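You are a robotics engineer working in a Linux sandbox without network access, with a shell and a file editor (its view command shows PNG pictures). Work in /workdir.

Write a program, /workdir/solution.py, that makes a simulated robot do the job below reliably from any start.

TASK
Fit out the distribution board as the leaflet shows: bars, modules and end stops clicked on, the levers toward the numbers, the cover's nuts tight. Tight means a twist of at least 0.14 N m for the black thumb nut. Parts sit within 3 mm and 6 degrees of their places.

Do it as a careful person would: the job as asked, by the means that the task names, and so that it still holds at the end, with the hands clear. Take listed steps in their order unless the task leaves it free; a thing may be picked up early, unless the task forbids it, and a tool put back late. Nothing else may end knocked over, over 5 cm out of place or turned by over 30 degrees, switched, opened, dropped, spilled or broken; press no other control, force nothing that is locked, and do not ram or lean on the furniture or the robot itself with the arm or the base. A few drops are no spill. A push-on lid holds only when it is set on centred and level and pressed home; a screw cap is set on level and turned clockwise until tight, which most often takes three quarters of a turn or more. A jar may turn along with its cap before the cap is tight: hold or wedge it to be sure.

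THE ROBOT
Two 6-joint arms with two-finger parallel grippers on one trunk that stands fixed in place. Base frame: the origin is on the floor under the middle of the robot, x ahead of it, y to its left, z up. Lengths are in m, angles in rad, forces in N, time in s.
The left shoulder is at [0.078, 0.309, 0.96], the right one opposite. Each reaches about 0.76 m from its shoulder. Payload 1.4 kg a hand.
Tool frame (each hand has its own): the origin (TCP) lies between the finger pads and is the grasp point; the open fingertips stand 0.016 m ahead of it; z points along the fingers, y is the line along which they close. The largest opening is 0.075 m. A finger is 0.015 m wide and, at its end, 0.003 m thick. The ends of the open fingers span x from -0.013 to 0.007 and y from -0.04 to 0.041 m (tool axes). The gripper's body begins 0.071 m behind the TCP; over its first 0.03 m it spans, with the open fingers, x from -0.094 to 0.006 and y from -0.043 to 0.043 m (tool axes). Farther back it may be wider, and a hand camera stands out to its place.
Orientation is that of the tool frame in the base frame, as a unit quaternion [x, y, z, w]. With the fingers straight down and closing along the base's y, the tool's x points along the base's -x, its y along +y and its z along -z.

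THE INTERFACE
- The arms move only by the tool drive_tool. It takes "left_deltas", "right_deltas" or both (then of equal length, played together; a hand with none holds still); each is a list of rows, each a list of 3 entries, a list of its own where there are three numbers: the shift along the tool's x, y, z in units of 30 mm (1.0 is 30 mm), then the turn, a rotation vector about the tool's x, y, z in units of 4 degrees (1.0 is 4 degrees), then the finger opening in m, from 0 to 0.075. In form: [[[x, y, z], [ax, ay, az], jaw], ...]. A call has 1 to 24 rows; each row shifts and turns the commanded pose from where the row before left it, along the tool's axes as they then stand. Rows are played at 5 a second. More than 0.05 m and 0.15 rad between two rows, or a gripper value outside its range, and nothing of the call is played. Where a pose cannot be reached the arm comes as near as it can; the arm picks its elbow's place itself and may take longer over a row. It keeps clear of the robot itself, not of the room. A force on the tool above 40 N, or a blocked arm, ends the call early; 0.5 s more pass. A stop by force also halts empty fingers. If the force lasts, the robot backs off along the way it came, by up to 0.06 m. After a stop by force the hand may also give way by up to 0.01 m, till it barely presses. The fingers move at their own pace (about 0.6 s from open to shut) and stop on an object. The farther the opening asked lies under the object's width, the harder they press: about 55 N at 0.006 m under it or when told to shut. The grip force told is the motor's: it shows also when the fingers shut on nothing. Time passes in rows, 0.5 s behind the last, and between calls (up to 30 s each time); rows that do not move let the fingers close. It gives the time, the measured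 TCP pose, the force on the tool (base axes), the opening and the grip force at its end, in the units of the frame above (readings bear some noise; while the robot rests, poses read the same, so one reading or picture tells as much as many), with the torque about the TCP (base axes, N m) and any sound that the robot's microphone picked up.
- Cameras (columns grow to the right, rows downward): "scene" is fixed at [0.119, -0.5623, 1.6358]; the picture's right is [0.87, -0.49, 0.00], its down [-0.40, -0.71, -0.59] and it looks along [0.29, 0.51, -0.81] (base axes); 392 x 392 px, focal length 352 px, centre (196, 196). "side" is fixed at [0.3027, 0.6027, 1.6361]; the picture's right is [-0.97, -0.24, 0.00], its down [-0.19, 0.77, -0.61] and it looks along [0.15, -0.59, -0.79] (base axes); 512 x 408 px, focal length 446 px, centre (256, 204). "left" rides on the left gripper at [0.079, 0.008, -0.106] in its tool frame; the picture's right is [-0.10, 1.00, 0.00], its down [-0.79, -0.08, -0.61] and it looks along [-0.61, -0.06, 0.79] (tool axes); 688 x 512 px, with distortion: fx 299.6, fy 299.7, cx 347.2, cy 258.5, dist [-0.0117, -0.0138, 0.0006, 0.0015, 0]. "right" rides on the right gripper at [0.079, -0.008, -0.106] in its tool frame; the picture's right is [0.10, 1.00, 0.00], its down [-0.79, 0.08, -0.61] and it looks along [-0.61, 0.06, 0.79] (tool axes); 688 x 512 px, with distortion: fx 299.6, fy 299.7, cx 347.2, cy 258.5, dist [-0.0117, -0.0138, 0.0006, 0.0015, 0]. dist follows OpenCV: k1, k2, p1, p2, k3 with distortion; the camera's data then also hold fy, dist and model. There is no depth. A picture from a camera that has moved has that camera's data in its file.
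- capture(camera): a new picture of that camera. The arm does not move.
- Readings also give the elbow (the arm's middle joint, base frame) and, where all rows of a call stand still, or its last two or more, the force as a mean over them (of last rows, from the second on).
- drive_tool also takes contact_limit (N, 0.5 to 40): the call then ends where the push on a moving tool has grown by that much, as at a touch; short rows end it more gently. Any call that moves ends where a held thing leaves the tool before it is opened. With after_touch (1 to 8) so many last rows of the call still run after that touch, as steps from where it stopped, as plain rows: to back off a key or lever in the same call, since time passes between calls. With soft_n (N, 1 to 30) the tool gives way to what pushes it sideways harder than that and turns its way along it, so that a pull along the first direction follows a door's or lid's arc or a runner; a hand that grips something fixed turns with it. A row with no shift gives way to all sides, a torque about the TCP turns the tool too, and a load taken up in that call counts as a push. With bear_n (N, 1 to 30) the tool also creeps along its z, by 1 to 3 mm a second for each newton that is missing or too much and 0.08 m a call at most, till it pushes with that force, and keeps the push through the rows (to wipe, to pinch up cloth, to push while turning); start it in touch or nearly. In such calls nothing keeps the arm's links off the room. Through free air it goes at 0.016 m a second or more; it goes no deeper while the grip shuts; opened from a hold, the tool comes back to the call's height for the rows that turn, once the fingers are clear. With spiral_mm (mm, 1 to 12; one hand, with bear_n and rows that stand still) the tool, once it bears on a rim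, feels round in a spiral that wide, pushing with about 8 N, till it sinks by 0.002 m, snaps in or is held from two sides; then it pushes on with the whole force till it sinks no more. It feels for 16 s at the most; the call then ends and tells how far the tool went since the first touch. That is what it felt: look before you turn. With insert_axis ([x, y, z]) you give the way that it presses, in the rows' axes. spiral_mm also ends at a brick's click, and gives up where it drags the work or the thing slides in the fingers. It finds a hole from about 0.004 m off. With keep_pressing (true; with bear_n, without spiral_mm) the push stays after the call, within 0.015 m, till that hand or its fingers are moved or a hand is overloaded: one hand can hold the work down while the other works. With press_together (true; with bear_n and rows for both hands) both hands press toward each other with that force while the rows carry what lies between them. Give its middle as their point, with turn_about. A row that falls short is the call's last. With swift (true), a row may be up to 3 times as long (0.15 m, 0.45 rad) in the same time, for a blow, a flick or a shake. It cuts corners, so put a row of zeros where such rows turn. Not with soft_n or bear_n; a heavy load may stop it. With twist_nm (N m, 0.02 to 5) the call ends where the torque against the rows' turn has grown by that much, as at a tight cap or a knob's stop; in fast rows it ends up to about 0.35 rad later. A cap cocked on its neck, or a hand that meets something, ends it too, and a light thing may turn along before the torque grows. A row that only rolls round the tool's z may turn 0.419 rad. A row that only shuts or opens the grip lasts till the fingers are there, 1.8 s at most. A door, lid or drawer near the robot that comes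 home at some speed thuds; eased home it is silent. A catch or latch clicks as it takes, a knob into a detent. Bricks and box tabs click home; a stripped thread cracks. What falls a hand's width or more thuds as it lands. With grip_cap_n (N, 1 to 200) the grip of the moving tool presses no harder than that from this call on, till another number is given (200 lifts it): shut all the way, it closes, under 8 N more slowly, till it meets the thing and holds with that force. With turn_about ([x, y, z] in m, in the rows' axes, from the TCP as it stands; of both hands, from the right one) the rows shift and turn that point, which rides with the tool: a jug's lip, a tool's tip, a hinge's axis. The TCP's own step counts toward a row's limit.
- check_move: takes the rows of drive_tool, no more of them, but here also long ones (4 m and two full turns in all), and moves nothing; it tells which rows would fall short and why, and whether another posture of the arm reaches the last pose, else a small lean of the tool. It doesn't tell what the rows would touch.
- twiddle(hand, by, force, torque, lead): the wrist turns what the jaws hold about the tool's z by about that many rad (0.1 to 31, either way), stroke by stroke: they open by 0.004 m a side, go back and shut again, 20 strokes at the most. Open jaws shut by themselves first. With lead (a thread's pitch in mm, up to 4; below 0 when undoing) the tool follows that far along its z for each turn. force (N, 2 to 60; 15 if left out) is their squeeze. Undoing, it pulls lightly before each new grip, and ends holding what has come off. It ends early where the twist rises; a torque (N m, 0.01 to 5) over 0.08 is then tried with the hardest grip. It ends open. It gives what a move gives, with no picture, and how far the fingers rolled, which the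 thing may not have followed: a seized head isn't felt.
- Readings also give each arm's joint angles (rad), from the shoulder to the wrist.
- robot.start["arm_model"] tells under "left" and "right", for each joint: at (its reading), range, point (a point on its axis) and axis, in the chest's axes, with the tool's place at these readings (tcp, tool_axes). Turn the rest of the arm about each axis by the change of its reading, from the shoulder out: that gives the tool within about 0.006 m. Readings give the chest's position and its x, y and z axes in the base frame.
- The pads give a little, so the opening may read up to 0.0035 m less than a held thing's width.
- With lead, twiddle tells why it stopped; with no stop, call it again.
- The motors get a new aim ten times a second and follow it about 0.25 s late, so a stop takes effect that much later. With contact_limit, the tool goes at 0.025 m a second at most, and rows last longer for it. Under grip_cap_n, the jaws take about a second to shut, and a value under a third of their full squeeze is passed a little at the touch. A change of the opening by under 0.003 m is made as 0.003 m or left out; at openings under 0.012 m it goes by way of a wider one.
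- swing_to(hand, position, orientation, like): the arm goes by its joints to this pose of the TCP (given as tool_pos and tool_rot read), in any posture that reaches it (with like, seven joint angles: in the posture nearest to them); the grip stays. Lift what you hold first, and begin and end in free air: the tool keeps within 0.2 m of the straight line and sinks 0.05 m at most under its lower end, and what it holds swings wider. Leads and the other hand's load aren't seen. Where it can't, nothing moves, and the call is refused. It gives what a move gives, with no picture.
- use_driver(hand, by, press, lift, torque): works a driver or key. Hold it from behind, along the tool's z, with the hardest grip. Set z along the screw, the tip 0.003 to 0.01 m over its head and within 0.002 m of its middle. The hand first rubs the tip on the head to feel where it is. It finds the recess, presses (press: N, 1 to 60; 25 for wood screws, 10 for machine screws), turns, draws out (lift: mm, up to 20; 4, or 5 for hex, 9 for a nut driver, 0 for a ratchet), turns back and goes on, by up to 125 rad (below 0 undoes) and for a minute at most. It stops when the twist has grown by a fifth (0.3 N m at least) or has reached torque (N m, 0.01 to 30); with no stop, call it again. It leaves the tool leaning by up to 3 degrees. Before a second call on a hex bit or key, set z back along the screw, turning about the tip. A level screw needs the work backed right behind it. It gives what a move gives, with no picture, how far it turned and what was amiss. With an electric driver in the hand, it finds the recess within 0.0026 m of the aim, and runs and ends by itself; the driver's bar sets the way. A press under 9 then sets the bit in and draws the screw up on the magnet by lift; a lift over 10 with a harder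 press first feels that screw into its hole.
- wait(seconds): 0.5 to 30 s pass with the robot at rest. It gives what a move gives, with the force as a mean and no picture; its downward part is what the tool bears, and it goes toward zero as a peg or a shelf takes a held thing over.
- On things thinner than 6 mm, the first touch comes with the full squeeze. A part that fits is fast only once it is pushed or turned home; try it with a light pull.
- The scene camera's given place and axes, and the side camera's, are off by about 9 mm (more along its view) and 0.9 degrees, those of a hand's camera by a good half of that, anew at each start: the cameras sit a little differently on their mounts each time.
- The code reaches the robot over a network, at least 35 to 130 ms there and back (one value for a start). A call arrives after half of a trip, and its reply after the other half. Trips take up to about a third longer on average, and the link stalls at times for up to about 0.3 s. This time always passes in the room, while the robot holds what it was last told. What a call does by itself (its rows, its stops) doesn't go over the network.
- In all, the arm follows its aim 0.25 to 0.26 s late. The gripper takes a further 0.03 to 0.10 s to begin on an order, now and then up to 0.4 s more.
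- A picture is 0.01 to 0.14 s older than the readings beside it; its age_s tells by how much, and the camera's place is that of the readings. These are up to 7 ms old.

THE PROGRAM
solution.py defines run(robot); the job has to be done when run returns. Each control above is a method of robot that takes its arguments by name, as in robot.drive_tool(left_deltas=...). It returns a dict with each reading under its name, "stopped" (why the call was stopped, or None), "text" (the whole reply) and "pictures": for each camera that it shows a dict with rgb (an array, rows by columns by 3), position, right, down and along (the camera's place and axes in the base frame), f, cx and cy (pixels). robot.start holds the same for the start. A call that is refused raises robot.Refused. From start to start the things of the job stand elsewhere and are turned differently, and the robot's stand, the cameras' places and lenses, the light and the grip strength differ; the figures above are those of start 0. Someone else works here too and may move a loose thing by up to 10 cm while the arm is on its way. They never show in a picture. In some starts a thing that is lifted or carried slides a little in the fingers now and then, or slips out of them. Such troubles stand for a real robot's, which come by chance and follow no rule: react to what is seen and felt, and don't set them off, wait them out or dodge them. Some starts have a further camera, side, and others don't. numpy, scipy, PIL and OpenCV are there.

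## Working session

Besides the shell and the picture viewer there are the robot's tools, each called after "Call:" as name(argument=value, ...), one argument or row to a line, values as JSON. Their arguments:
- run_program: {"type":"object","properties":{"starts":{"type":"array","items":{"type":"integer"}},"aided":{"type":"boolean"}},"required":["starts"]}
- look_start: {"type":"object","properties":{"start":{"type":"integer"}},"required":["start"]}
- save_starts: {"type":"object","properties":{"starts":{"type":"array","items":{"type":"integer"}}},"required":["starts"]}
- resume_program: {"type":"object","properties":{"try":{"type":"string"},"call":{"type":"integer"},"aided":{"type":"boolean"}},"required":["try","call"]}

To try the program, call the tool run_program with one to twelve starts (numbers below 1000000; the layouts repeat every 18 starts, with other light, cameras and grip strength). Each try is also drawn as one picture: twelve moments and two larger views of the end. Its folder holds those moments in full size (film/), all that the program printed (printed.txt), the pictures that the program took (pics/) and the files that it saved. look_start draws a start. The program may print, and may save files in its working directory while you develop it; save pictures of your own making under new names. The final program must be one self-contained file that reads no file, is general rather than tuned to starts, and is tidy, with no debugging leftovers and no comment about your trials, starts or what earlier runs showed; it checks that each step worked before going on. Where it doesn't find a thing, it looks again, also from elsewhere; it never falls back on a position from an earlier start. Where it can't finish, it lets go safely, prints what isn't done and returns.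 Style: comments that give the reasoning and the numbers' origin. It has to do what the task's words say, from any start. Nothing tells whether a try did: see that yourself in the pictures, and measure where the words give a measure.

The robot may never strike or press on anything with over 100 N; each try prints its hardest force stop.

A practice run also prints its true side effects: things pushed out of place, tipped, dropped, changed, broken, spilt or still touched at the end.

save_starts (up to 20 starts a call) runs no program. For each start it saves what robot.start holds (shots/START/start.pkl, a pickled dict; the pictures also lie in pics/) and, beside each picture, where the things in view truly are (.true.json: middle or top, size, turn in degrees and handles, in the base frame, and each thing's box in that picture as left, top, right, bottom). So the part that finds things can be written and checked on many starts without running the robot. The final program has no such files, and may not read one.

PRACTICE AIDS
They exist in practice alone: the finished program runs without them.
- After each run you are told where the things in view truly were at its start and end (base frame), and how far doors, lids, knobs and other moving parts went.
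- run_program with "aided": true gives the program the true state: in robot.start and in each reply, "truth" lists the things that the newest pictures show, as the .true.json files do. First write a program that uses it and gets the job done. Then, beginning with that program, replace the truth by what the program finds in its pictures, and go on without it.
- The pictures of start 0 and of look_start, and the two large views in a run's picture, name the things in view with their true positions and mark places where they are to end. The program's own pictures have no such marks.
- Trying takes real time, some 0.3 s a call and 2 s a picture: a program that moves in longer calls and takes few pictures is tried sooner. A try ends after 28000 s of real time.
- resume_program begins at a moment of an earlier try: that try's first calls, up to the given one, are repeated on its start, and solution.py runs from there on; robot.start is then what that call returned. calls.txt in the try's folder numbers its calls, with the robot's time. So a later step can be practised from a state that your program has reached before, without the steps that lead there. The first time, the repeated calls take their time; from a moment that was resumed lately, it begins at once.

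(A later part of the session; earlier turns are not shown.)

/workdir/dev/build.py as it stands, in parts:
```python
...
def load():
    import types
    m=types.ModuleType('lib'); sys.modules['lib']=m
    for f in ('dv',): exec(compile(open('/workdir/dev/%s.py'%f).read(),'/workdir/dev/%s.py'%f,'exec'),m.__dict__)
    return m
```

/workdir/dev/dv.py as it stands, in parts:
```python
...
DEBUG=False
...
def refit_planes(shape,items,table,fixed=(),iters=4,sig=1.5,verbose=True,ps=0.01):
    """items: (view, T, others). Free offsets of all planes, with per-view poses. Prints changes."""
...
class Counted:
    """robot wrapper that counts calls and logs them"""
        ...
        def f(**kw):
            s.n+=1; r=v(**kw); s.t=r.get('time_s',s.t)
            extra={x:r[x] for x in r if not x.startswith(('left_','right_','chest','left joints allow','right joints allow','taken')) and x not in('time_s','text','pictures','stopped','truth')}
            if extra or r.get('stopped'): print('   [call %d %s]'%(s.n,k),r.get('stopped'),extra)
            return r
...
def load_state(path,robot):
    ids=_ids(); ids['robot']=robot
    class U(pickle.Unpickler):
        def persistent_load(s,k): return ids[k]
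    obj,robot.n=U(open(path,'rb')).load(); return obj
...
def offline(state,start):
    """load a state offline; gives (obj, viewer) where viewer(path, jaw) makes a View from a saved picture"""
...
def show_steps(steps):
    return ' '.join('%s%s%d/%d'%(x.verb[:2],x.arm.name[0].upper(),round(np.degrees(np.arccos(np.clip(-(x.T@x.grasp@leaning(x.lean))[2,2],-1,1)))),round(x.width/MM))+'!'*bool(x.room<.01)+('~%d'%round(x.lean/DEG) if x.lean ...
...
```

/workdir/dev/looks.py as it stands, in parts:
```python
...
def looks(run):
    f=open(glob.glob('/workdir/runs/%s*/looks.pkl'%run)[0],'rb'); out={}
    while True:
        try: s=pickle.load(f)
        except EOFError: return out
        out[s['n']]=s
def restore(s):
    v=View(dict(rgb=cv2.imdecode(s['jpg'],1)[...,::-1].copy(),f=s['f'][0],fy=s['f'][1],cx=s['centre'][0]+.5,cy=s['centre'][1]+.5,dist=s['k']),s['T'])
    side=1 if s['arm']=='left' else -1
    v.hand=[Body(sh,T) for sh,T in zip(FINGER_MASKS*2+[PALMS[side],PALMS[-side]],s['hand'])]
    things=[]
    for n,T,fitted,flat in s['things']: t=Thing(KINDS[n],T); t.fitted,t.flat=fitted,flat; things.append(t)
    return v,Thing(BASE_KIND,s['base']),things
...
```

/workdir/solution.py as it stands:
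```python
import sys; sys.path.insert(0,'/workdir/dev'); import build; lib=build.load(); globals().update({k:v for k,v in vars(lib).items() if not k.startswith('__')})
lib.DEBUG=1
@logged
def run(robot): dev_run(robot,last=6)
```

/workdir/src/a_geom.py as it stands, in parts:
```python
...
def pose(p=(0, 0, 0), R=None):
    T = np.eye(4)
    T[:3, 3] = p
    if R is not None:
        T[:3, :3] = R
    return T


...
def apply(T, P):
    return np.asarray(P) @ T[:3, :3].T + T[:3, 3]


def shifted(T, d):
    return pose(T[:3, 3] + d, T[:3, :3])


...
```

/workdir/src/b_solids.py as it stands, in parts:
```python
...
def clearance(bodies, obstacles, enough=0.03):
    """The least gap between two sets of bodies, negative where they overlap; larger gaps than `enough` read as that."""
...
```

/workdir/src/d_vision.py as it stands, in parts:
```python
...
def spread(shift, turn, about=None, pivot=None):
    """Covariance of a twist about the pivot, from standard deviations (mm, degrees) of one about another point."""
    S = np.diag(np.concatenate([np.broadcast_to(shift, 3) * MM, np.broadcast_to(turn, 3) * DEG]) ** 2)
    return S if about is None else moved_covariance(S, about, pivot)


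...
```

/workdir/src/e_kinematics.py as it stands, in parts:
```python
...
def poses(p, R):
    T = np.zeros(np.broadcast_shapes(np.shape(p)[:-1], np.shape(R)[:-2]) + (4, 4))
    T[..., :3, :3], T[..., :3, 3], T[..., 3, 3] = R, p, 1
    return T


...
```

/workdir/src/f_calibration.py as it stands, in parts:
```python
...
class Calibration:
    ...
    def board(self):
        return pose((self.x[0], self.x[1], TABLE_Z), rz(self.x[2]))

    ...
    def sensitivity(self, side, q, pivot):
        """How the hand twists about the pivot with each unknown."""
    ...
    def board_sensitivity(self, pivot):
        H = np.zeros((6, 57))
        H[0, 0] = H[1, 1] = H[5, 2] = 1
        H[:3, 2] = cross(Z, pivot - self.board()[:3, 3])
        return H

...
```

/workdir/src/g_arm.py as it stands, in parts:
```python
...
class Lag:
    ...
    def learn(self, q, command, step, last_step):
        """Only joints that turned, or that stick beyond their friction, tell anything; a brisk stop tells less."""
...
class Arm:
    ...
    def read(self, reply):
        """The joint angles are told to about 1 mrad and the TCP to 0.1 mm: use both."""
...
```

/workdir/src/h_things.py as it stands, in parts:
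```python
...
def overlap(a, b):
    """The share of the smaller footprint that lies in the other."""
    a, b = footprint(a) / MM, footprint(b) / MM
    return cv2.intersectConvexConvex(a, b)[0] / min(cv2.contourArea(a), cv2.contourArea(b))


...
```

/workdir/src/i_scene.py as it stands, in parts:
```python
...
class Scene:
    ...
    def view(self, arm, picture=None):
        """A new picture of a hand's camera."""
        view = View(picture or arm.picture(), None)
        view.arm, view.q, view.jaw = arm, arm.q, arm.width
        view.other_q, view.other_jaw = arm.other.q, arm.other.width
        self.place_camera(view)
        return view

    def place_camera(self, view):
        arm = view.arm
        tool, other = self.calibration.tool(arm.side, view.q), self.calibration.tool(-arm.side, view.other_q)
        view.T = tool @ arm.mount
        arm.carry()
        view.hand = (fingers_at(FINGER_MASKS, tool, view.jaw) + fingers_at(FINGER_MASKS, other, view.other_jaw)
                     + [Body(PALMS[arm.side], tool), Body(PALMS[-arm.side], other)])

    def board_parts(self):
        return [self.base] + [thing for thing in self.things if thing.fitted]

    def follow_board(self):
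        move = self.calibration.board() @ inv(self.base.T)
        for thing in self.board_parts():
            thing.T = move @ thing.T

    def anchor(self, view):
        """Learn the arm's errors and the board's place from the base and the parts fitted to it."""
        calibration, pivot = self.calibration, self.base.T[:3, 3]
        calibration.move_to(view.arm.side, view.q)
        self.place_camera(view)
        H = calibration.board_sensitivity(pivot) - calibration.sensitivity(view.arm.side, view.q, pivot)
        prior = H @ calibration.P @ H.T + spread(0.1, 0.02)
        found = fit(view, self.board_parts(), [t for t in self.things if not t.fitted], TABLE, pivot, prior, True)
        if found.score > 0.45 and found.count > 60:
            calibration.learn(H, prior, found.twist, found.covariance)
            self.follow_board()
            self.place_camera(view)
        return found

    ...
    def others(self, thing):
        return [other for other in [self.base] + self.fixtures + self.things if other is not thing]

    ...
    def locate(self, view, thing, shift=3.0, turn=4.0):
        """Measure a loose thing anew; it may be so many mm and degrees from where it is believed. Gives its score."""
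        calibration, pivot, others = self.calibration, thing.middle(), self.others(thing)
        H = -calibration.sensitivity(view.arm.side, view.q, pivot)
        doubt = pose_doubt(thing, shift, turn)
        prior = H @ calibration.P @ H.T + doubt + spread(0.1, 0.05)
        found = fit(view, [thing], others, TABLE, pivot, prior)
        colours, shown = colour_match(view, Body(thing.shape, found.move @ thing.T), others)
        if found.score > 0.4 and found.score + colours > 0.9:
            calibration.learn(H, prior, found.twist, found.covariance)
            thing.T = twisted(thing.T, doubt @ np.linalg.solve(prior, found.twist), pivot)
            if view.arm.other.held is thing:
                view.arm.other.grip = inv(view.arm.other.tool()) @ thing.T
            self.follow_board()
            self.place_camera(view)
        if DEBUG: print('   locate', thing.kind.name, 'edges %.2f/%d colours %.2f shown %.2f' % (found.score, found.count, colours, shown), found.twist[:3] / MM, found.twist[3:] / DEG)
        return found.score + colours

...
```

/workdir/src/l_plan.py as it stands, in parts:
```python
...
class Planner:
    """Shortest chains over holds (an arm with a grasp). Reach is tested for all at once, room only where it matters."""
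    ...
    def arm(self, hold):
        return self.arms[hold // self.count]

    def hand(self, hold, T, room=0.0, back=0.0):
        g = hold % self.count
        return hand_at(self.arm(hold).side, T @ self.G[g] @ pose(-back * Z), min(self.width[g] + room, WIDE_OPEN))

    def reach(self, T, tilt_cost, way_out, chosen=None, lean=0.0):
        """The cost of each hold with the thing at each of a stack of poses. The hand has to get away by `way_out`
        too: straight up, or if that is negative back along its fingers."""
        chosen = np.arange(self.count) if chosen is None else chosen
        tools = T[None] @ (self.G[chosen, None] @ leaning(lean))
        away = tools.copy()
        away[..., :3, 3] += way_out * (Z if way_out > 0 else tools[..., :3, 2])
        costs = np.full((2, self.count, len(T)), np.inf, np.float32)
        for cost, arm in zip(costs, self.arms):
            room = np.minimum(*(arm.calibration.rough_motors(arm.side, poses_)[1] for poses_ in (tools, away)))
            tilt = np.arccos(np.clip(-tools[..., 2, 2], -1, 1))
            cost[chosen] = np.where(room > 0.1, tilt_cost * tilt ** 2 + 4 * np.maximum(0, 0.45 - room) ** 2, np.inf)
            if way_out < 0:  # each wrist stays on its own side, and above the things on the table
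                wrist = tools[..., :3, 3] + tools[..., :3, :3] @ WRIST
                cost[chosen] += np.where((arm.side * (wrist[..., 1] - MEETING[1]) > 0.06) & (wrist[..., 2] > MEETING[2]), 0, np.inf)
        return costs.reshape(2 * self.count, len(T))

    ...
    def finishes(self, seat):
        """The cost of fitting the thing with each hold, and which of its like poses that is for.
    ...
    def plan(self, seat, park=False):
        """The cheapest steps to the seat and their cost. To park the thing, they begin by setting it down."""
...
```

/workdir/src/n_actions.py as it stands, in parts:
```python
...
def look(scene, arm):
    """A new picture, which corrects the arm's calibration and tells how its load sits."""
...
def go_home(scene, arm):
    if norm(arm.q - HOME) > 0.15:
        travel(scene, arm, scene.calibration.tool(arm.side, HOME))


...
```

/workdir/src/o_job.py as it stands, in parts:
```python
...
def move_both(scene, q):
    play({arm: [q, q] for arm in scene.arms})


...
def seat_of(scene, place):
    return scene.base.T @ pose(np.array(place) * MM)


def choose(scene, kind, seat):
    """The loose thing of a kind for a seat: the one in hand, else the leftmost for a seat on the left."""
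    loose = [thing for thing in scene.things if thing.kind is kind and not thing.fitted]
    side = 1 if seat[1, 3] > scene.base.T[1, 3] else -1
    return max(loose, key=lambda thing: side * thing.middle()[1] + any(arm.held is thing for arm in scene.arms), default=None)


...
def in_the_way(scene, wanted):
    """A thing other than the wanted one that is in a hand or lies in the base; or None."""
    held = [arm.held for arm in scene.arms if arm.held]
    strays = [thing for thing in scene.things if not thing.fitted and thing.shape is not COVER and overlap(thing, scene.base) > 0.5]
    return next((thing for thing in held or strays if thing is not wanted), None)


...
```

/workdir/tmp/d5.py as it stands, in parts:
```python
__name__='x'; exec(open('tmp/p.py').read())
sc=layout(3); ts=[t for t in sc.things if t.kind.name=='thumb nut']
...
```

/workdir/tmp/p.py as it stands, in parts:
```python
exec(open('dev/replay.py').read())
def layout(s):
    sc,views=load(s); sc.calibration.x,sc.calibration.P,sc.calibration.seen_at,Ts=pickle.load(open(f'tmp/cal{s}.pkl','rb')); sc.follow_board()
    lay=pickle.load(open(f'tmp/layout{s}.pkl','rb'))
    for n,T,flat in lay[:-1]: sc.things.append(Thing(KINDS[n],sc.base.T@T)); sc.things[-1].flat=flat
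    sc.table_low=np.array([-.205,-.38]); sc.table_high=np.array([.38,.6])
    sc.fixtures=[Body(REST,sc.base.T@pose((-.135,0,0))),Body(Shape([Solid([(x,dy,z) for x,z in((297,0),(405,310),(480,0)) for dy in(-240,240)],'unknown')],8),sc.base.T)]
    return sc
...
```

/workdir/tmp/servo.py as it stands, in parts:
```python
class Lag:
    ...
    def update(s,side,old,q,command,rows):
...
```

```bash
cd /workdir; cut -c1-200 $(ls -d runs/* | tail -1)/log.txt | head -150
```

```text
   reconsidered leakage breaker leakage breaker 1.5580760273220073
SURVEY
  cover [ 0.676 -0.046  0.77 ] 1.75
  blue breaker [ 0.59  -0.29   0.778] 1.70
  blue breaker [0.349 0.203 0.778] 1.68
  green breaker [ 0.419 -0.337  0.778] 1.64
  red breaker [ 0.457 -0.248  0.778] 1.61
  red breaker [0.447 0.134 0.778] 1.56
  green breaker [0.477 0.209 0.778] 1.55
  yellow breaker [0.58  0.152 0.778] 1.55
  busbar [0.315 0.069 0.743] 1.24
  green bar [ 0.355 -0.228  0.746] 1.83
  blue bar [0.535 0.262 0.746] 1.72
  blank module [ 0.575 -0.374  0.749] 1.74
  main switch [0.372 0.312 0.758] 1.69
  leakage breaker [ 0.711 -0.271  0.758] 1.40
  end stop [0.696 0.201 0.745] 1.75
  cable entry [0.54  0.359 0.751] 1.65
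  cable entry [ 0.537 -0.227  0.751] 1.56
  thumb nut [0.384 0.085 0.747] 1.51
  thumb nut [ 0.619 -0.226  0.747] 1.44
  end stop [ 0.7   -0.37   0.745] 1.38
  missing []
===== 0 blue bar
STATE p0 at call 29 t 30.4
PLAN blue bar piL10/21 ofL66/21 taR52/12 fiR40/12 3.0 t=30 call 29 cpu 38
   anchor 0.79/17 [-2.269  0.425 -1.93 ] [ 0.074  0.143 -0.076]
   [look 31 left]
   locate blue bar edges 0.79/79 colours 0.96 shown 0.92 [-4.102 -0.335  1.821] [ 0.038 -0.054 -0.225]
   anchor 0.00/7 [0. 0. 0.] [0. 0. 0.]
   [look 33 left]
   locate blue bar edges 0.64/103 colours 0.93 shown 1.00 [ 1.773  0.035 -0.211] [0.027 0.049 0.002]
blue bar: the fingers do not get round the blue bar
PLAN blue bar piL10/21 ofL66/21 taR52/12 fiR40/12 3.5 t=70 call 37 cpu 42
   anchor 0.84/22 [-2.987  2.054 -3.565] [ 0.589  0.302 -0.166]
   [look 39 left]
   locate blue bar edges 0.77/90 colours 0.93 shown 0.99 [-1.335  0.508  0.109] [0.023 0.009 0.068]
   anchor 0.00/7 [0. 0. 0.] [0. 0. 0.]
   [look 41 left]
   locate blue bar edges 0.67/102 colours 0.94 shown 1.00 [ 1.047  0.141 -0.098] [ 0.036  0.068 -0.035]
   closed 21.1 on 21.0 miss [1.467 0.41  0.934]
   anchor 0.38/13 [-1.64  -0.265  0.093] [-0.016  0.015 -0.157]
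   held blue bar edges 0.81/88 colours 0.94 shown 1.00 [0.336 0.011 0.464] [-0.243  2.203 -0.071] along 0.6
   [look 47 left]
PLAN blue bar ofL66/21 taR52/12 fiR40/12 3.0 t=81 call 47 cpu 45
   anchor 0.90/450 [-2.789 -2.464  2.643] [-0.234  0.046 -0.327]
   held blue bar edges 0.87/88 colours 0.95 shown 1.00 [-0.052 -0.25   0.663] [ 1.316 -1.005 -0.629] along 1.9
   [look 50 left]
   anchor 0.82/450 [-7.042  2.584 -2.815] [0.268 0.922 0.418]
   [look 52 right]
   locate blue bar edges 0.59/109 colours 0.77 shown 0.93 [-0.408 -7.073  2.202] [ 1.059 -1.128 -2.654]
   anchor 0.82/450 [ 0.198 -0.082  0.159] [-0.031 -0.071  0.011]
   [look 54 right]
   locate blue bar edges 0.41/109 colours 0.79 shown 0.94 [-0.077 -0.16   0.05 ] [ 0.575 -0.613 -0.796]
   closed 11.8 on 12.0 miss [-0.634  0.668 -0.49 ]
   anchor 0.81/450 [0.219 0.038 0.244] [ 0.016 -0.047 -0.009]
   held blue bar edges 0.64/67 colours 0.78 shown 1.00 [-0.262 -0.041 -0.122] [ 0.24  -0.593 -0.239] along 0.1
   [look 61 right]
PLAN blue bar fiR40/12 1.2 t=108 call 61 cpu 47
   anchor 0.74/450 [ 0.361  0.299 -1.899] [ 0.167  0.013 -0.119]
   held blue bar edges 0.59/65 colours 0.81 shown 1.00 [ 0.115 -0.093 -0.066] [-0.243  0.404  0.288] along -0.6
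   [look 63 right]
   anchor 0.74/450 [ 0.201 -0.085 -0.45 ] [0.092 0.015 0.007]
   held blue bar edges 0.48/65 colours 0.82 shown 0.99 [ 0.374 -0.045  0.148] [-0.174 -0.272  0.184] along -0.2
   [look 68 right]
   hover off [ 0.9  2.5 12.1] turn [ 1.1 -0.7  0.1] F [-4.1 -1.3  1.5] w 11.8
   lowered off [ 2.7  4.4 11.2] turn [ 1.2 -0.8  0.1] F [-9.3 -4.6  4.6] w 11.8
   pressed off [ 0.1  4.5 10.8] turn [ 1.7 -0.5  0.2] F [-13.9  -7.6   1.7] w 11.8 False
   anchor 0.68/450 [-0.634  0.001  0.391] [-0.047 -0.054 -0.005]
   held blue bar edges 0.54/72 colours 0.83 shown 0.99 [ 0.764 -0.301  0.952] [-0.017 -0.511  0.428] along 0.5
   [look 77 right]
   hover off [ 1.6  0.8 10.7] turn [ 0.5 -0.2  0. ] F [ 0.6 -1.   1.7] w 11.8
   lowered off [4.  4.6 9.6] turn [ 1.6 -0.8  0.2] F [7.3 2.7 4.7] w 11.8
   pressed off [3.9 3.9 9.3] turn [ 1.8 -0.3  0.2] F [-13.6  -6.8   1.1] w 11.8 False
   anchor 0.58/450 [-0.614  0.115  0.536] [ 0.029 -0.002 -0.002]
   held blue bar edges 0.54/69 colours 0.83 shown 0.99 [ 1.281 -0.309 -0.623] [ 0.221  0.906 -0.328] along -1.8
   [look 86 right]
   hover off [-0.3 -0.6  9.9] turn [-0.2  0.4 -0. ] F [-0.3  0.   3.2] w 11.8
   lowered off [1.4 4.4 7.7] turn [ 1.3 -0.3  0.3] F [7.1 3.7 7.6] w 11.8
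   pressed off [0.6 5.3 8.6] turn [ 1.8 -0.6  0.3] F [10.4  5.1  4.1] w 11.8 False
   anchor 0.71/450 [-0.316  0.087 -0.027] [-0.001 -0.009  0.013]
   held blue bar edges 0.54/67 colours 0.83 shown 0.99 [ 0.313 -0.086 -0.132] [0.056 1.482 0.136] along -0.9
   [look 93 right]
   hover off [1.6 0.9 9. ] turn [-0.   0.1  0.2] F [5.8 4.5 0.8] w 11.8
   lowered off [0.5 3.5 7.2] turn [1.3 0.2 0.4] F [12.3  4.4  6.4] w 11.8
   pressed off [1.  1.5 7.4] turn [1.7 0.6 0.4] F [-14.8  -6.2   2. ] w 11.8 False
   anchor 0.72/450 [-0.063  0.119  0.09 ] [-0.017  0.002 -0.016]
   held blue bar edges 0.56/65 colours 0.78 shown 0.99 [-0.012 -0.024 -0.296] [ 0.703  0.489 -0.434] along -1.0
   [look 102 right]
   hover off [-0.5 -0.4  8.5] turn [ 0.5 -0.1  0.1] F [-9.  -2.9  0.1] w 11.8
   lowered off [-1.6  1.5  7.6] turn [ 0.4 -0.1  0.3] F [-5.1 -3.3  4.7] w 11.8
   pressed off [-1.6  1.1  7.8] turn [0.6 0.3 0.4] F [-15.7  -6.6   2. ] w 11.8 False
   anchor 0.69/450 [0.055 0.113 0.508] [ 0.023 -0.001 -0.016]
   held blue bar edges 0.56/64 colours 0.82 shown 0.99 [-0.345 -0.068 -0.172] [-0.027  0.057  0.142] along 0.0
   [look 109 right]
   hover off [-0.5  0.8  8.9] turn [ 0.3 -0.2 -0.1] F [9.3 4.3 3. ] w 11.8
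   lowered off [1.3 1.7 7.3] turn [ 0.4 -0.5 -0. ] F [-6.2 -2.7  5.4] w 11.8
   pressed off [0.9 2.4 7.4] turn [ 0.7 -0.2  0.1] F [-15.2  -7.1   2.9] w 11.8 False
   anchor 0.66/450 [0.008 0.119 0.044] [ 0.048 -0.006  0.006]
   held blue bar edges 0.58/64 colours 0.84 shown 0.99 [-0.918  0.008  0.505] [-0.116 -0.946  0.513] along 1.6
   [look 118 right]
   hover off [0.5 0.4 8.9] turn [-0.4  0.  -0.2] F [-6.6 -5.2  0.7] w 11.8
   lowered off [ 0.4 -1.1  4. ] turn [ 0.   0.4 -0.3] F [5.3 1.1 6. ] w 11.8
   [call 125 drive_tool] None {'heard': 'snap'}
   pressed off [ 0.1 -2.6  2.9] turn [ 0.4  0.7 -0.4] F [-4.2 -1.4  1.8] w 11.8 True
   anchor 0.69/450 [0.28  0.394 0.599] [0.048 0.034 0.029]
   [look 128 right]
   locate blue bar edges 0.64/119 colours 0.78 shown 0.99 [ 0.026 -1.604  3.174] [-0.051  1.707  0.661]
   rests [-0.26 -1.59  3.14] [-0.087  1.71   0.663]
===== 1 green bar
STATE p1 at call 128 t 182.8
PLAN green bar piR20/21 ofR23/21 taL54/12 seL40/12 piR20/12 fiR20/12 3.1 t=183 call 128 cpu 53
   anchor 0.72/450 [-0.995 -1.596 -0.664] [-0.113 -0.082  0.014]
   [look 130 right]
   locate green bar edges 0.84/99 colours 0.97 shown 0.98 [-0.74   0.133  0.412] [-0.054  0.034 -0.164]
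   anchor 0.63/450 [ 0.103 -0.354  0.212] [-0.    -0.105 -0.029]
   [look 132 right]
   locate green bar edges 0.72/108 colours 0.95 shown 1.00 [-0.352  0.101  0.217] [-0.027  0.016  0.096]
   closed 21.1 on 21.0 miss [-1.641  0.831 -0.328]
   anchor 0.70/450 [0.571 0.24  0.997] [ 0.045 -0.124  0.003]
   held green bar edges 0.78/93 colours 0.96 shown 1.00 [-0.028 -0.219 -0.512] [-0.445  0.46  -0.264] along -1.3
   [look 138 right]
PLAN green bar ofR22/21 taL54/12 seL40/12 piR20/12 fiR20/12 2.9 t=200 call 138 cpu 57
   anchor 0.79/450 [-0.961  2.535 -0.043] [0.262 0.069 0.156]
   held green bar edges 0.87/93 colours 0.97 shown 1.00 [ 0.232 -0.057 -0.219] [ 0.238  0.348 -0.068] along -1.3
   [look 140 right]
   anchor 0.86/450 [-1.413 -2.119  0.676] [-0.186  0.093 -0.061]
   [look 142 left]
   locate green bar edges 0.74/108 colours 0.83 shown 0.99 [-0.371  4.944  2.155] [-1.891 -0.588  2.551]
   anchor 0.85/450 [-0.824 -0.128 -1.007] [ 0.034  0.066 -0.024]
   [look 144 left]
   locate green bar edges 0.39/111 colours 0.80 shown 0.99 [ 0.054 -0.978 -0.012] [ 0.403 -0.788 -0.068]
   closed 12.0 on 12.0 miss [ 0.074 -0.505 -0.122]
   anchor 0.89/234 [0.725 0.118 0.368] [ 0.013 -0.087  0.033]
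   held green bar edges 0.48/66 colours 0.80 shown 0.97 [0.236 0.026 0.468] [-0.726 -0.597  0.599] along 0.7
   [look 153 left]
PLAN green bar seL39/12 piR20/12 fiR20/12 1.6 t=223 call 153 cpu 62
   anchor 0.00/0 [0. 0. 0.] [0. 0. 0.]
   held green bar edges 0.71/68 colours 0.78 shown 0.96 [0.126 0.222 0.247] [ 0.031  0.436 -0.23 ] along 0.4
   [look 155 left]
   anchor 0.00/0 [0. 0. 0.] [0. 0. 0.]
   [look 159 left]
   locate green bar edges 0.53/130 colours 0.81 shown 1.00 [ 0.832 -1.312  1.599] [-0.198 -0.055  0.414]
PLAN green bar piR20/12 fiR20/12 0.4 t=236 call 159 cpu 65
   anchor 0.00/5 [0. 0. 0.] [0. 0. 0.]
   [look 163 right]
   locate green bar edges 0.60/133 colours 0.80 shown 1.00 [ 0.913 -5.837  0.939] [ 0.014  0.005 -0.8  ]
   anchor 0.00/0 [0. 0. 0.] [0. 0. 0.]
   [look 165 right]
   locate green bar edges 0.56/131 colours 0.79 shown 1.00 [-0.227 -0.354  1.09 ] [0.029 0.013 0.012]
```

```bash
cd /workdir; cut -c1-170 runs/029_start0/log.txt | tail -n +151 | grep -v anchor | head -70; python dev/looks.py 029 54 68 118 128 z
```

```text
   closed 12.0 on 12.0 miss [ 0.482 -0.156 -1.149]
   held green bar edges 0.64/106 colours 0.77 shown 0.97 [ 0.072 -0.334 -2.475] [-0.507 -1.822  0.219] along -2.9
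   [look 168 right]
PLAN green bar fiR19/12 0.3 t=254 call 168 cpu 67
   held green bar edges 0.61/107 colours 0.83 shown 0.97 [ 0.103 -0.091 -0.012] [ 0.29  -0.076  0.539] along -0.4
   [look 171 right]
   held green bar edges 0.58/106 colours 0.82 shown 0.97 [1.083 0.104 0.784] [-1.446  2.957  0.041] along 0.1
   [look 176 right]
   hover off [-1.2  0.7  8.4] turn [ 1.3 -1.5  0.4] F [2.7 0.9 0.6] w 12.0
   lowered off [-0.2  1.1  3.5] turn [ 0.7 -0.1  0. ] F [-0.7 -0.3  6.2] w 12.0
   [call 183 drive_tool] None {'heard': 'snap'}
   pressed off [0.2 0.5 2.9] turn [ 0.9 -0.3  0.1] F [9.7 2.9 3.3] w 12.0 True
   [look 186 right]
   locate green bar edges 0.65/125 colours 0.81 shown 1.00 [ 0.115 -0.052  4.978] [0.44  2.391 0.512]
   rests [0.369 0.021 3.785] [-0.405 -2.39   0.506]
===== 2 cable entry
STATE p2 at call 186 t 279.0
PLAN cable entry piL10/14 fiL10/14 0.2 t=279 call 186 cpu 69
   [look 189 left]
   locate cable entry edges 0.88/102 colours 0.88 shown 1.00 [-1.239  0.913 -0.932] [-0.097 -0.02  -0.15 ]
   [look 191 left]
   locate cable entry edges 0.85/108 colours 0.89 shown 1.00 [-0.37  -0.078 -0.512] [-0.047  0.007  0.049]
   closed 13.0 on 14.0 miss [-1.639  0.588 -0.885]
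   held cable entry edges 0.88/80 colours 0.87 shown 0.93 [-0.536  0.124 -0.078] [ 0.123 -0.138  0.513] along 1.5
   [look 197 left]
cable entry: there is no way to bring the cable entry to its seat
cable entry: there is no way to bring the cable entry to its seat
cable entry: there is no way to bring the cable entry to its seat
cable entry: there is no way to bring the cable entry to its seat
cable entry: there is no way to bring the cable entry to its seat
cable entry: there is no way to bring the cable entry to its seat
cable entry: there is no way to bring the cable entry to its seat
cable entry: there is no way to bring the cable entry to its seat
cable entry: there is no way to bring the cable entry to its seat
GAVE UP cable entry
wall 464 cpu 74
```

View /workdir/tmp/a.png

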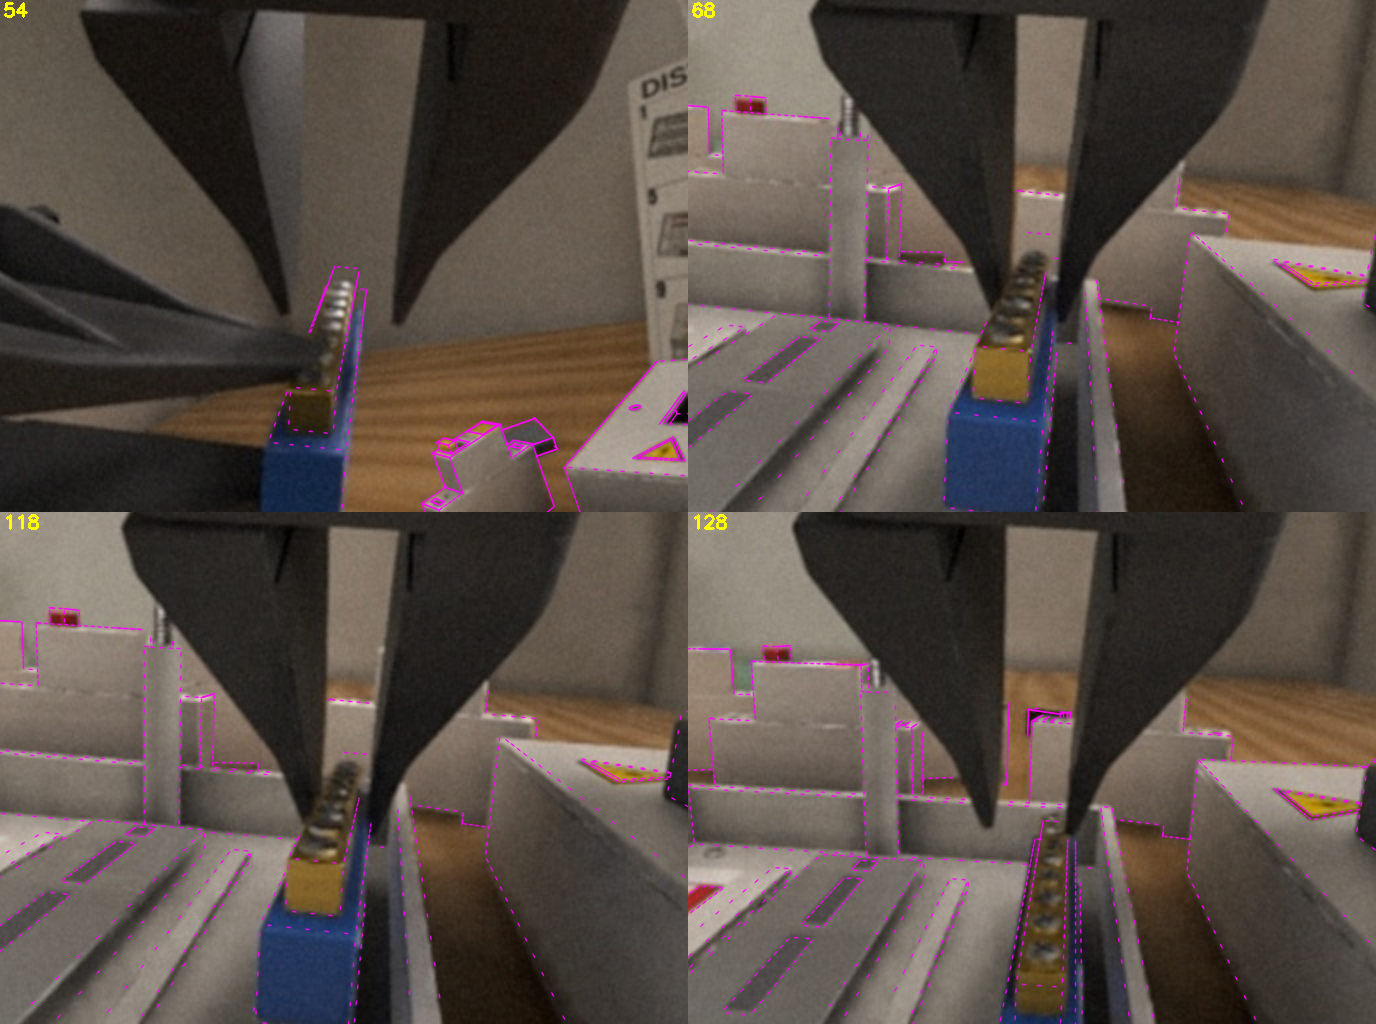

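```bash
cd /workdir; cat > tmp/e1.py <<'E'
exec(open('/workdir/dev/dv.py').read())
sc,_=offline('runs/029_start0/p2.state',0)
S=seat_of(sc,SEATS[2][1]); t=choose(sc,KINDS['cable entry'],S); P=Planner(sc,t); st,c=P.plan(S); print(show_steps(st),c)
a=st[0].arm; a.held=t; a.grip=inv(st[0].grasp); a.holding=st[0].width
print(apply(st[0].grasp,PAD))
for dz in (0,0.001,0.002):
  a.grip=pose((0.0016,0,-dz))@inv(st[0].grasp)
  P=Planner(sc,t); f,_=P.finishes(S); print(np.isfinite(f).sum(),f[P.count-1]); st2,c=P.plan(S); print(show_steps(st2),c)
  print(clearance(P.hand(P.count-1,S,-2*MM),P.obstacles),clearance(P.hand(P.count-1,S,5*MM),P.obstacles))
E
python tmp/e1.py
```

```text
Traceback (most recent call last):
  File "/workdir/tmp/e1.py", line 2, in <module>
    sc,_=offline('runs/029_start0/p2.state',0)
         ~~~~~~~^^^^^^^^^^^^^^^^^^^^^^^^^^^^^^
  File "<string>", line 118, in offline
  File "<string>", line 112, in load_state
ModuleNotFoundError: No module named 'lib'
```

```bash
cd /workdir; sed -i "1s#.*#exec(open('dev/head.txt').read())#" tmp/e1.py; python tmp/e1.py
```

```text
piL10/14 fiL10/14 0.24239351149480537
[0.    0.    0.014]
56 0.23145157484367085
fiL10/14 0.23145157484367085
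0.004076996818184853 0.0034519447945058346
56 0.2744015424208856
fiL10/14 0.2744015424208856
0.003071434563025832 0.0031345821917057037
56 0.34838645825822745
fiL10/14 0.34838645825822745
0.0020914729684591293 0.0021140538156032562
```

```bash
cd /workdir; cat > tmp/e1.py <<'E'
exec(open('dev/head.txt').read())
sc,_=offline('runs/029_start0/p2.state',0)
f=open('runs/029_start0/looks.pkl','rb')
while True:
    s=pickle.load(f)
    if s['n']==197: break
S=seat_of(sc,SEATS[2][1]); t=choose(sc,KINDS['cable entry'],S); a=sc.arms[0]
t.T=s['things'][sc.things.index(t)][1]; a.held=t; a.grip=inv(s['hand'][4])@t.T; a.holding=0.014; t.flat=False
print(a.grip)
P=Planner(sc,t); f,_=P.finishes(S); print(np.isfinite(f).sum(),f[P.count-1]); st2,c=P.plan(S); print(show_steps(st2),c)
print(clearance(P.hand(P.count-1,S,-2*MM),P.obstacles),clearance(P.hand(P.count-1,S,5*MM),P.obstacles))
E
python tmp/e1.py
```

```text
[[-0.009  0.983 -0.184  0.004]
 [ 1.     0.009  0.     0.   ]
 [ 0.002 -0.184 -0.983  0.025]
 [ 0.     0.     0.     1.   ]]
56 0.22549325291983258
fiL11/14 0.22549325291983258
0.004328310023993254 0.003552683163434267
```

```bash
cd /workdir; grep -A16 "STATE p2" runs/029_start0/log.txt | grep anchor; cat >> tmp/e1.py <<'E'
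print(s['base'],sc.base.T)
print([ (x.kind.name,x.fitted,round(overlap(x,sc.base),2)) for x in sc.things])
print(choose(sc,KINDS['cable entry'],S) is t, in_the_way(sc,t))
E
python tmp/e1.py | tail -11
```

```text
   anchor 0.46/95 [-5.372  0.862 -2.023] [ 0.222  0.104 -0.517]
   anchor 0.00/0 [0. 0. 0.] [0. 0. 0.]
   anchor 0.00/0 [0. 0. 0.] [0. 0. 0.]
fiL11/14 0.22549325291983258
0.004328310023993254 0.003552683163434267
[[ 0.053  0.128  0.     0.485]
 [ 0.07   2.824  0.    -0.047]
 [ 0.     0.     1.     0.74 ]
 [ 0.     0.     0.     1.   ]] [[ 0.687  0.034  0.     0.485]
 [-0.002  1.138  0.    -0.047]
 [ 0.     0.     1.     0.74 ]
 [ 0.     0.     0.     1.   ]]
[('cover', False, 0.0), ('blue breaker', False, 0.0), ('blue breaker', False, 0.0), ('green breaker', False, 0.0), ('red breaker', False, 0.0), ('red breaker', False, 0.0), ('green breaker', False, 0.0), ('yellow breaker', False, 0.0), ('busbar', False, 0.0), ('green bar', True, 0.0), ('blue bar', True, 1.0), ('blank module', False, 0.0), ('main switch', False, 0.0), ('leakage breaker', False, 0.0), ('end stop', False, 0.0), ('cable entry', False, 0.0), ('cable entry', False, 0.02), ('thumb nut', False, 0.0), ('thumb nut', False, 0.0), ('end stop', False, 0.0)]
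True None
```

```bash
cd /workdir; cat > tmp/sub.py <<'E'
def sub(f,a,b,n=1):
    f='/workdir/'+f; s=open(f).read(); assert a in s,(f,a); open(f,'w').write(s.replace(a,b) if n==0 else s.replace(a,b,n))
E
python - <<'E'
exec(open('tmp/sub.py').read())
f='src/i_scene.py'
sub(f,'''    def follow_board(self):
        move = self.calibration.board() @ inv(self.base.T)
        for thing in self.board_parts():
            thing.T = move @ thing.T

''','')
sub(f,'''            calibration.learn(H, prior, found.twist, found.covariance)
            self.follow_board()
''','''            calibration.learn(H, prior, found.twist, found.covariance)
''')
sub(f,'''            self.follow_board()
            self.place_camera(view)
        if DEBUG''','''            self.place_camera(view)
        if DEBUG''')
sub(f,"self.follow_board()","self.base.T = self.calibration.board()",0)
sub(f,'''"""Learn the arm's errors and the board's place from the base''','''"""Learn the arm's errors from the base''')
sub(f,"H = calibration.board_sensitivity(pivot) - calibration.sensitivity(view.arm.side, view.q, pivot)\n        prior = H @ calibration.P @ H.T + spread(0.1, 0.02)","H = -calibration.sensitivity(view.arm.side, view.q, pivot)\n        prior = H @ calibration.P @ H.T + spread(0.1, 0.02)")
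sub('tmp/p.py','sc.follow_board()','sc.base.T=sc.calibration.board()')
sub('dev/replay.py','sc.follow_board()','sc.base.T=sc.calibration.board()')
sub('src/l_plan.py','''    def reach(self, T, tilt_cost, way_out, chosen=None, lean=0.0):
        """The cost of each hold with the thing at each of a stack of poses. The hand has to get away by `way_out`
        too: straight up, or if that is negative back along its fingers."""''','''    def reach(self, T, care, way_out, chosen=None, lean=0.0):
        """The cost of each hold with the thing at each of a stack of poses. The hand has to get away by `way_out`
        too: straight up, or if that is negative back along its fingers. A tilted hand and a nearly straight elbow
        make for less exact work, which counts by `care`."""''')
sub('src/l_plan.py',"tilt_cost * tilt ** 2 + 4 * np.maximum(0, 0.45 - room) ** 2, np.inf)","care * tilt ** 2 + (4 + 14 * care) * np.maximum(0, 0.45 - room) ** 2, np.inf)")
E
grep -n follow_board -r src dev; (cat dev/head.txt; cat <<'E'
lib.DEBUG=1
@logged
def run(robot):
    robot=Counted(robot); sc=load_state('/workdir/runs/029_start0/p2.state',robot); sc.base.T=sc.calibration.board()
    bars=[t for t in sc.things if t.fitted]
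    for t in bars: t.T=seat_of(sc,np.array(dict(SEATS)[t.kind.name])+(0,0,3)); t.fitted=False; t.flat=False
    for a in sc.arms: go_home(sc,a)
    for q in SURVEY[[0,3,2,4]]:
        move_both(sc,q)
        for a in sc.arms:
            v=look(sc,a)
            for t in bars:
                f=fit(v,[t],sc.others(t),TABLE,t.T[:3,3],spread((.3,.3,3),.2)); print(t.kind.name,'%.2f/%d'%(f.score,f.count),f.twist[:3]/MM,np.sqrt(np.diag(f.covariance)[:3])/MM)
E
) > solution.py
```

```text
(no output)
```

Call:
resume_program(
  try="029_start0",
  call=186,
)

```text
start 0: the program ran to its end; ended at 302 s after 14 calls; force stops 0; side effects: none; picture: runs/030_start0/film.png
truly, at the start (base frame, m): black cable entry middle [0.532, 0.367, 0.751], turned 145.0 degrees; black cable entry middle [0.541, -0.219, 0.751], turned 108.0 degrees; copper busbar middle [0.313, 0.073, 0.743], turned 101.0 degrees; board cover middle [0.676, -0.035, 0.771], turned -90.0 degrees; wide red main switch middle [0.365, 0.316, 0.758], turned -139.0 degrees; wide black leakage breaker middle [0.715, -0.26, 0.758], turned -85.0 degrees; yellow band breaker middle [0.575, 0.161, 0.778], turned -102.0 degrees; blue band breaker middle [0.343, 0.208, 0.778], turned -68.0 degrees; blue band breaker middle [0.594, -0.281, 0.778], turned -103.0 degrees; red band breaker middle [0.461, -0.242, 0.778], turned -87.0 degrees; green band breaker middle [0.472, 0.216, 0.778], turned -72.0 degrees; red band breaker middle [0.443, 0.141, 0.778], turned -90.0 degrees; green band breaker middle [0.424, -0.332, 0.778], turned -103.0 degrees; plain blank module middle [0.581, -0.366, 0.749], turned 35.0 degrees; grey end stop middle [0.691, 0.212, 0.745], turned -42.0 degrees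; black thumb nut middle [0.381, 0.091, 0.747], turned 96.0 degrees
truly, at the end (base frame, m): black cable entry middle [0.532, 0.367, 0.751], turned 145.0 degrees; black cable entry middle [0.541, -0.219, 0.751], turned 108.0 degrees; copper busbar middle [0.313, 0.073, 0.743], turned 101.0 degrees; board cover middle [0.676, -0.035, 0.771], turned -90.0 degrees; wide red main switch middle [0.365, 0.316, 0.758], turned -139.0 degrees; wide black leakage breaker middle [0.715, -0.26, 0.758], turned -85.0 degrees; yellow band breaker middle [0.575, 0.161, 0.778], turned -102.0 degrees; blue band breaker middle [0.343, 0.208, 0.778], turned -68.0 degrees; blue band breaker middle [0.594, -0.281, 0.778], turned -103.0 degrees; red band breaker middle [0.461, -0.242, 0.778], turned -87.0 degrees; green band breaker middle [0.472, 0.216, 0.778], turned -72.0 degrees; red band breaker middle [0.443, 0.141, 0.778], turned -90.0 degrees; green band breaker middle [0.424, -0.332, 0.778], turned -103.0 degrees; plain blank module middle [0.581, -0.366, 0.749], turned 35.0 degrees; grey end stop middle [0.691, 0.212, 0.745], turned -42.0 degrees; black thumb nut middle [0.381, 0.091, 0.747], turned 96.0 degrees
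```

```bash
cd /workdir; cut -c1-200 $(ls -d runs/* | tail -1)/log.txt | head -60
```

```text
   anchor 0.83/450 [-0.655 -0.471  0.441] [-0.087  0.042 -0.019]
   [look 189 left]
green bar 0.63/164 [-0.087 -0.066 -1.872] [0.219 0.266 0.312]
blue bar 0.70/137 [-0.056 -0.038 -2.153] [0.253 0.271 0.362]
   anchor 0.76/450 [-1.932  0.812 -0.14 ] [0.094 0.178 0.112]
   [look 190 right]
green bar 0.66/42 [-0.096  0.09  -1.768] [0.274 0.268 0.585]
blue bar 0.58/164 [-0.2    0.162 -2.946] [0.249 0.26  0.37 ]
   anchor 0.88/450 [ 0.705  0.412 -0.486] [ 0.176 -0.087 -0.004]
   [look 192 left]
green bar 0.69/164 [-0.093 -0.089 -1.996] [0.238 0.235 0.288]
blue bar 0.76/161 [-0.105 -0.186 -1.945] [0.269 0.194 0.331]
   anchor 0.82/450 [ 0.959  0.229 -0.263] [-0.111 -0.13   0.071]
   [look 193 right]
green bar 0.51/62 [-0.087  0.164 -2.765] [0.292 0.247 0.477]
blue bar 0.63/165 [-0.103  0.132 -1.702] [0.257 0.208 0.346]
   anchor 0.81/174 [ 0.361 -0.284 -0.09 ] [ 0.036 -0.015 -0.028]
   [look 195 left]
green bar 0.46/137 [-0.168  0.004 -1.801] [0.172 0.288 0.506]
blue bar 0.52/60 [-0.043  0.039 -1.695] [0.198 0.262 0.79 ]
   anchor 0.79/215 [0.022 1.131 0.448] [ 0.102 -0.083  0.195]
   [look 196 right]
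green bar 0.29/114 [-0.457  0.149 -1.483] [0.198 0.264 1.095]
blue bar 0.42/134 [-0.375  0.107 -1.538] [0.174 0.279 0.655]
   anchor 0.87/450 [ 1.222  0.407 -0.091] [ 0.006 -0.104  0.114]
   [look 199 left]
green bar 0.42/96 [-0.11   0.039 -2.881] [0.195 0.29  0.662]
blue bar 0.40/120 [-0.126  0.028 -2.506] [0.175 0.265 0.936]
   anchor 0.82/450 [-0.553 -0.383 -0.11 ] [-0.036  0.105 -0.05 ]
   [look 200 right]
green bar 0.33/106 [-0.313 -0.076 -2.711] [0.198 0.205 1.397]
blue bar 0.34/135 [-0.335 -0.017 -2.815] [0.177 0.276 0.893]
wall 38 cpu 2
```

```bash
cd /workdir; cat > tmp/e2.py <<'E'
import sys; sys.argv=['x']; __name__='x'
exec(open('dev/looks.py').read())
L=looks('029'); L.update(looks('030'))
for name,ns in (('blue bar',(31,33,47,50,52,54,61,63,128,189,190,192,193)),('green bar',(130,132,138,140,142,144,155,159,163,165,189,192))):
    items=[]
    for n in ns:
        v,base,things=restore(L[n]); t=[t for t in things if t.kind.name==name][0]
        if n>187: t.T=shifted(t.T,-2*MM*Z)
        items.append((v,t.T,[x for x in things if x is not t]+[base]*(n<140 or n>187)))
    print(name); refit_planes(KINDS[name].shape,items,TABLE,fixed=((0,X),),iters=5)
E
python tmp/e2.py; python dev/looks.py 029 33 47 159 165 z p
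```

```text
blue bar
 0 blue     x   -6.0     6.0  y  -44.3?   44.1? z    0.2?   13.4?
 1 brass    x   -3.7     4.1  y  -39.4?   39.4? z   13.8?   21.1?
green bar
 0 green    x   -6.0     6.0  y  -44.3?   44.2? z    0.3?   13.9?
 1 brass    x   -3.9     3.6  y  -38.8?   39.5? z   13.8?   20.8?
```

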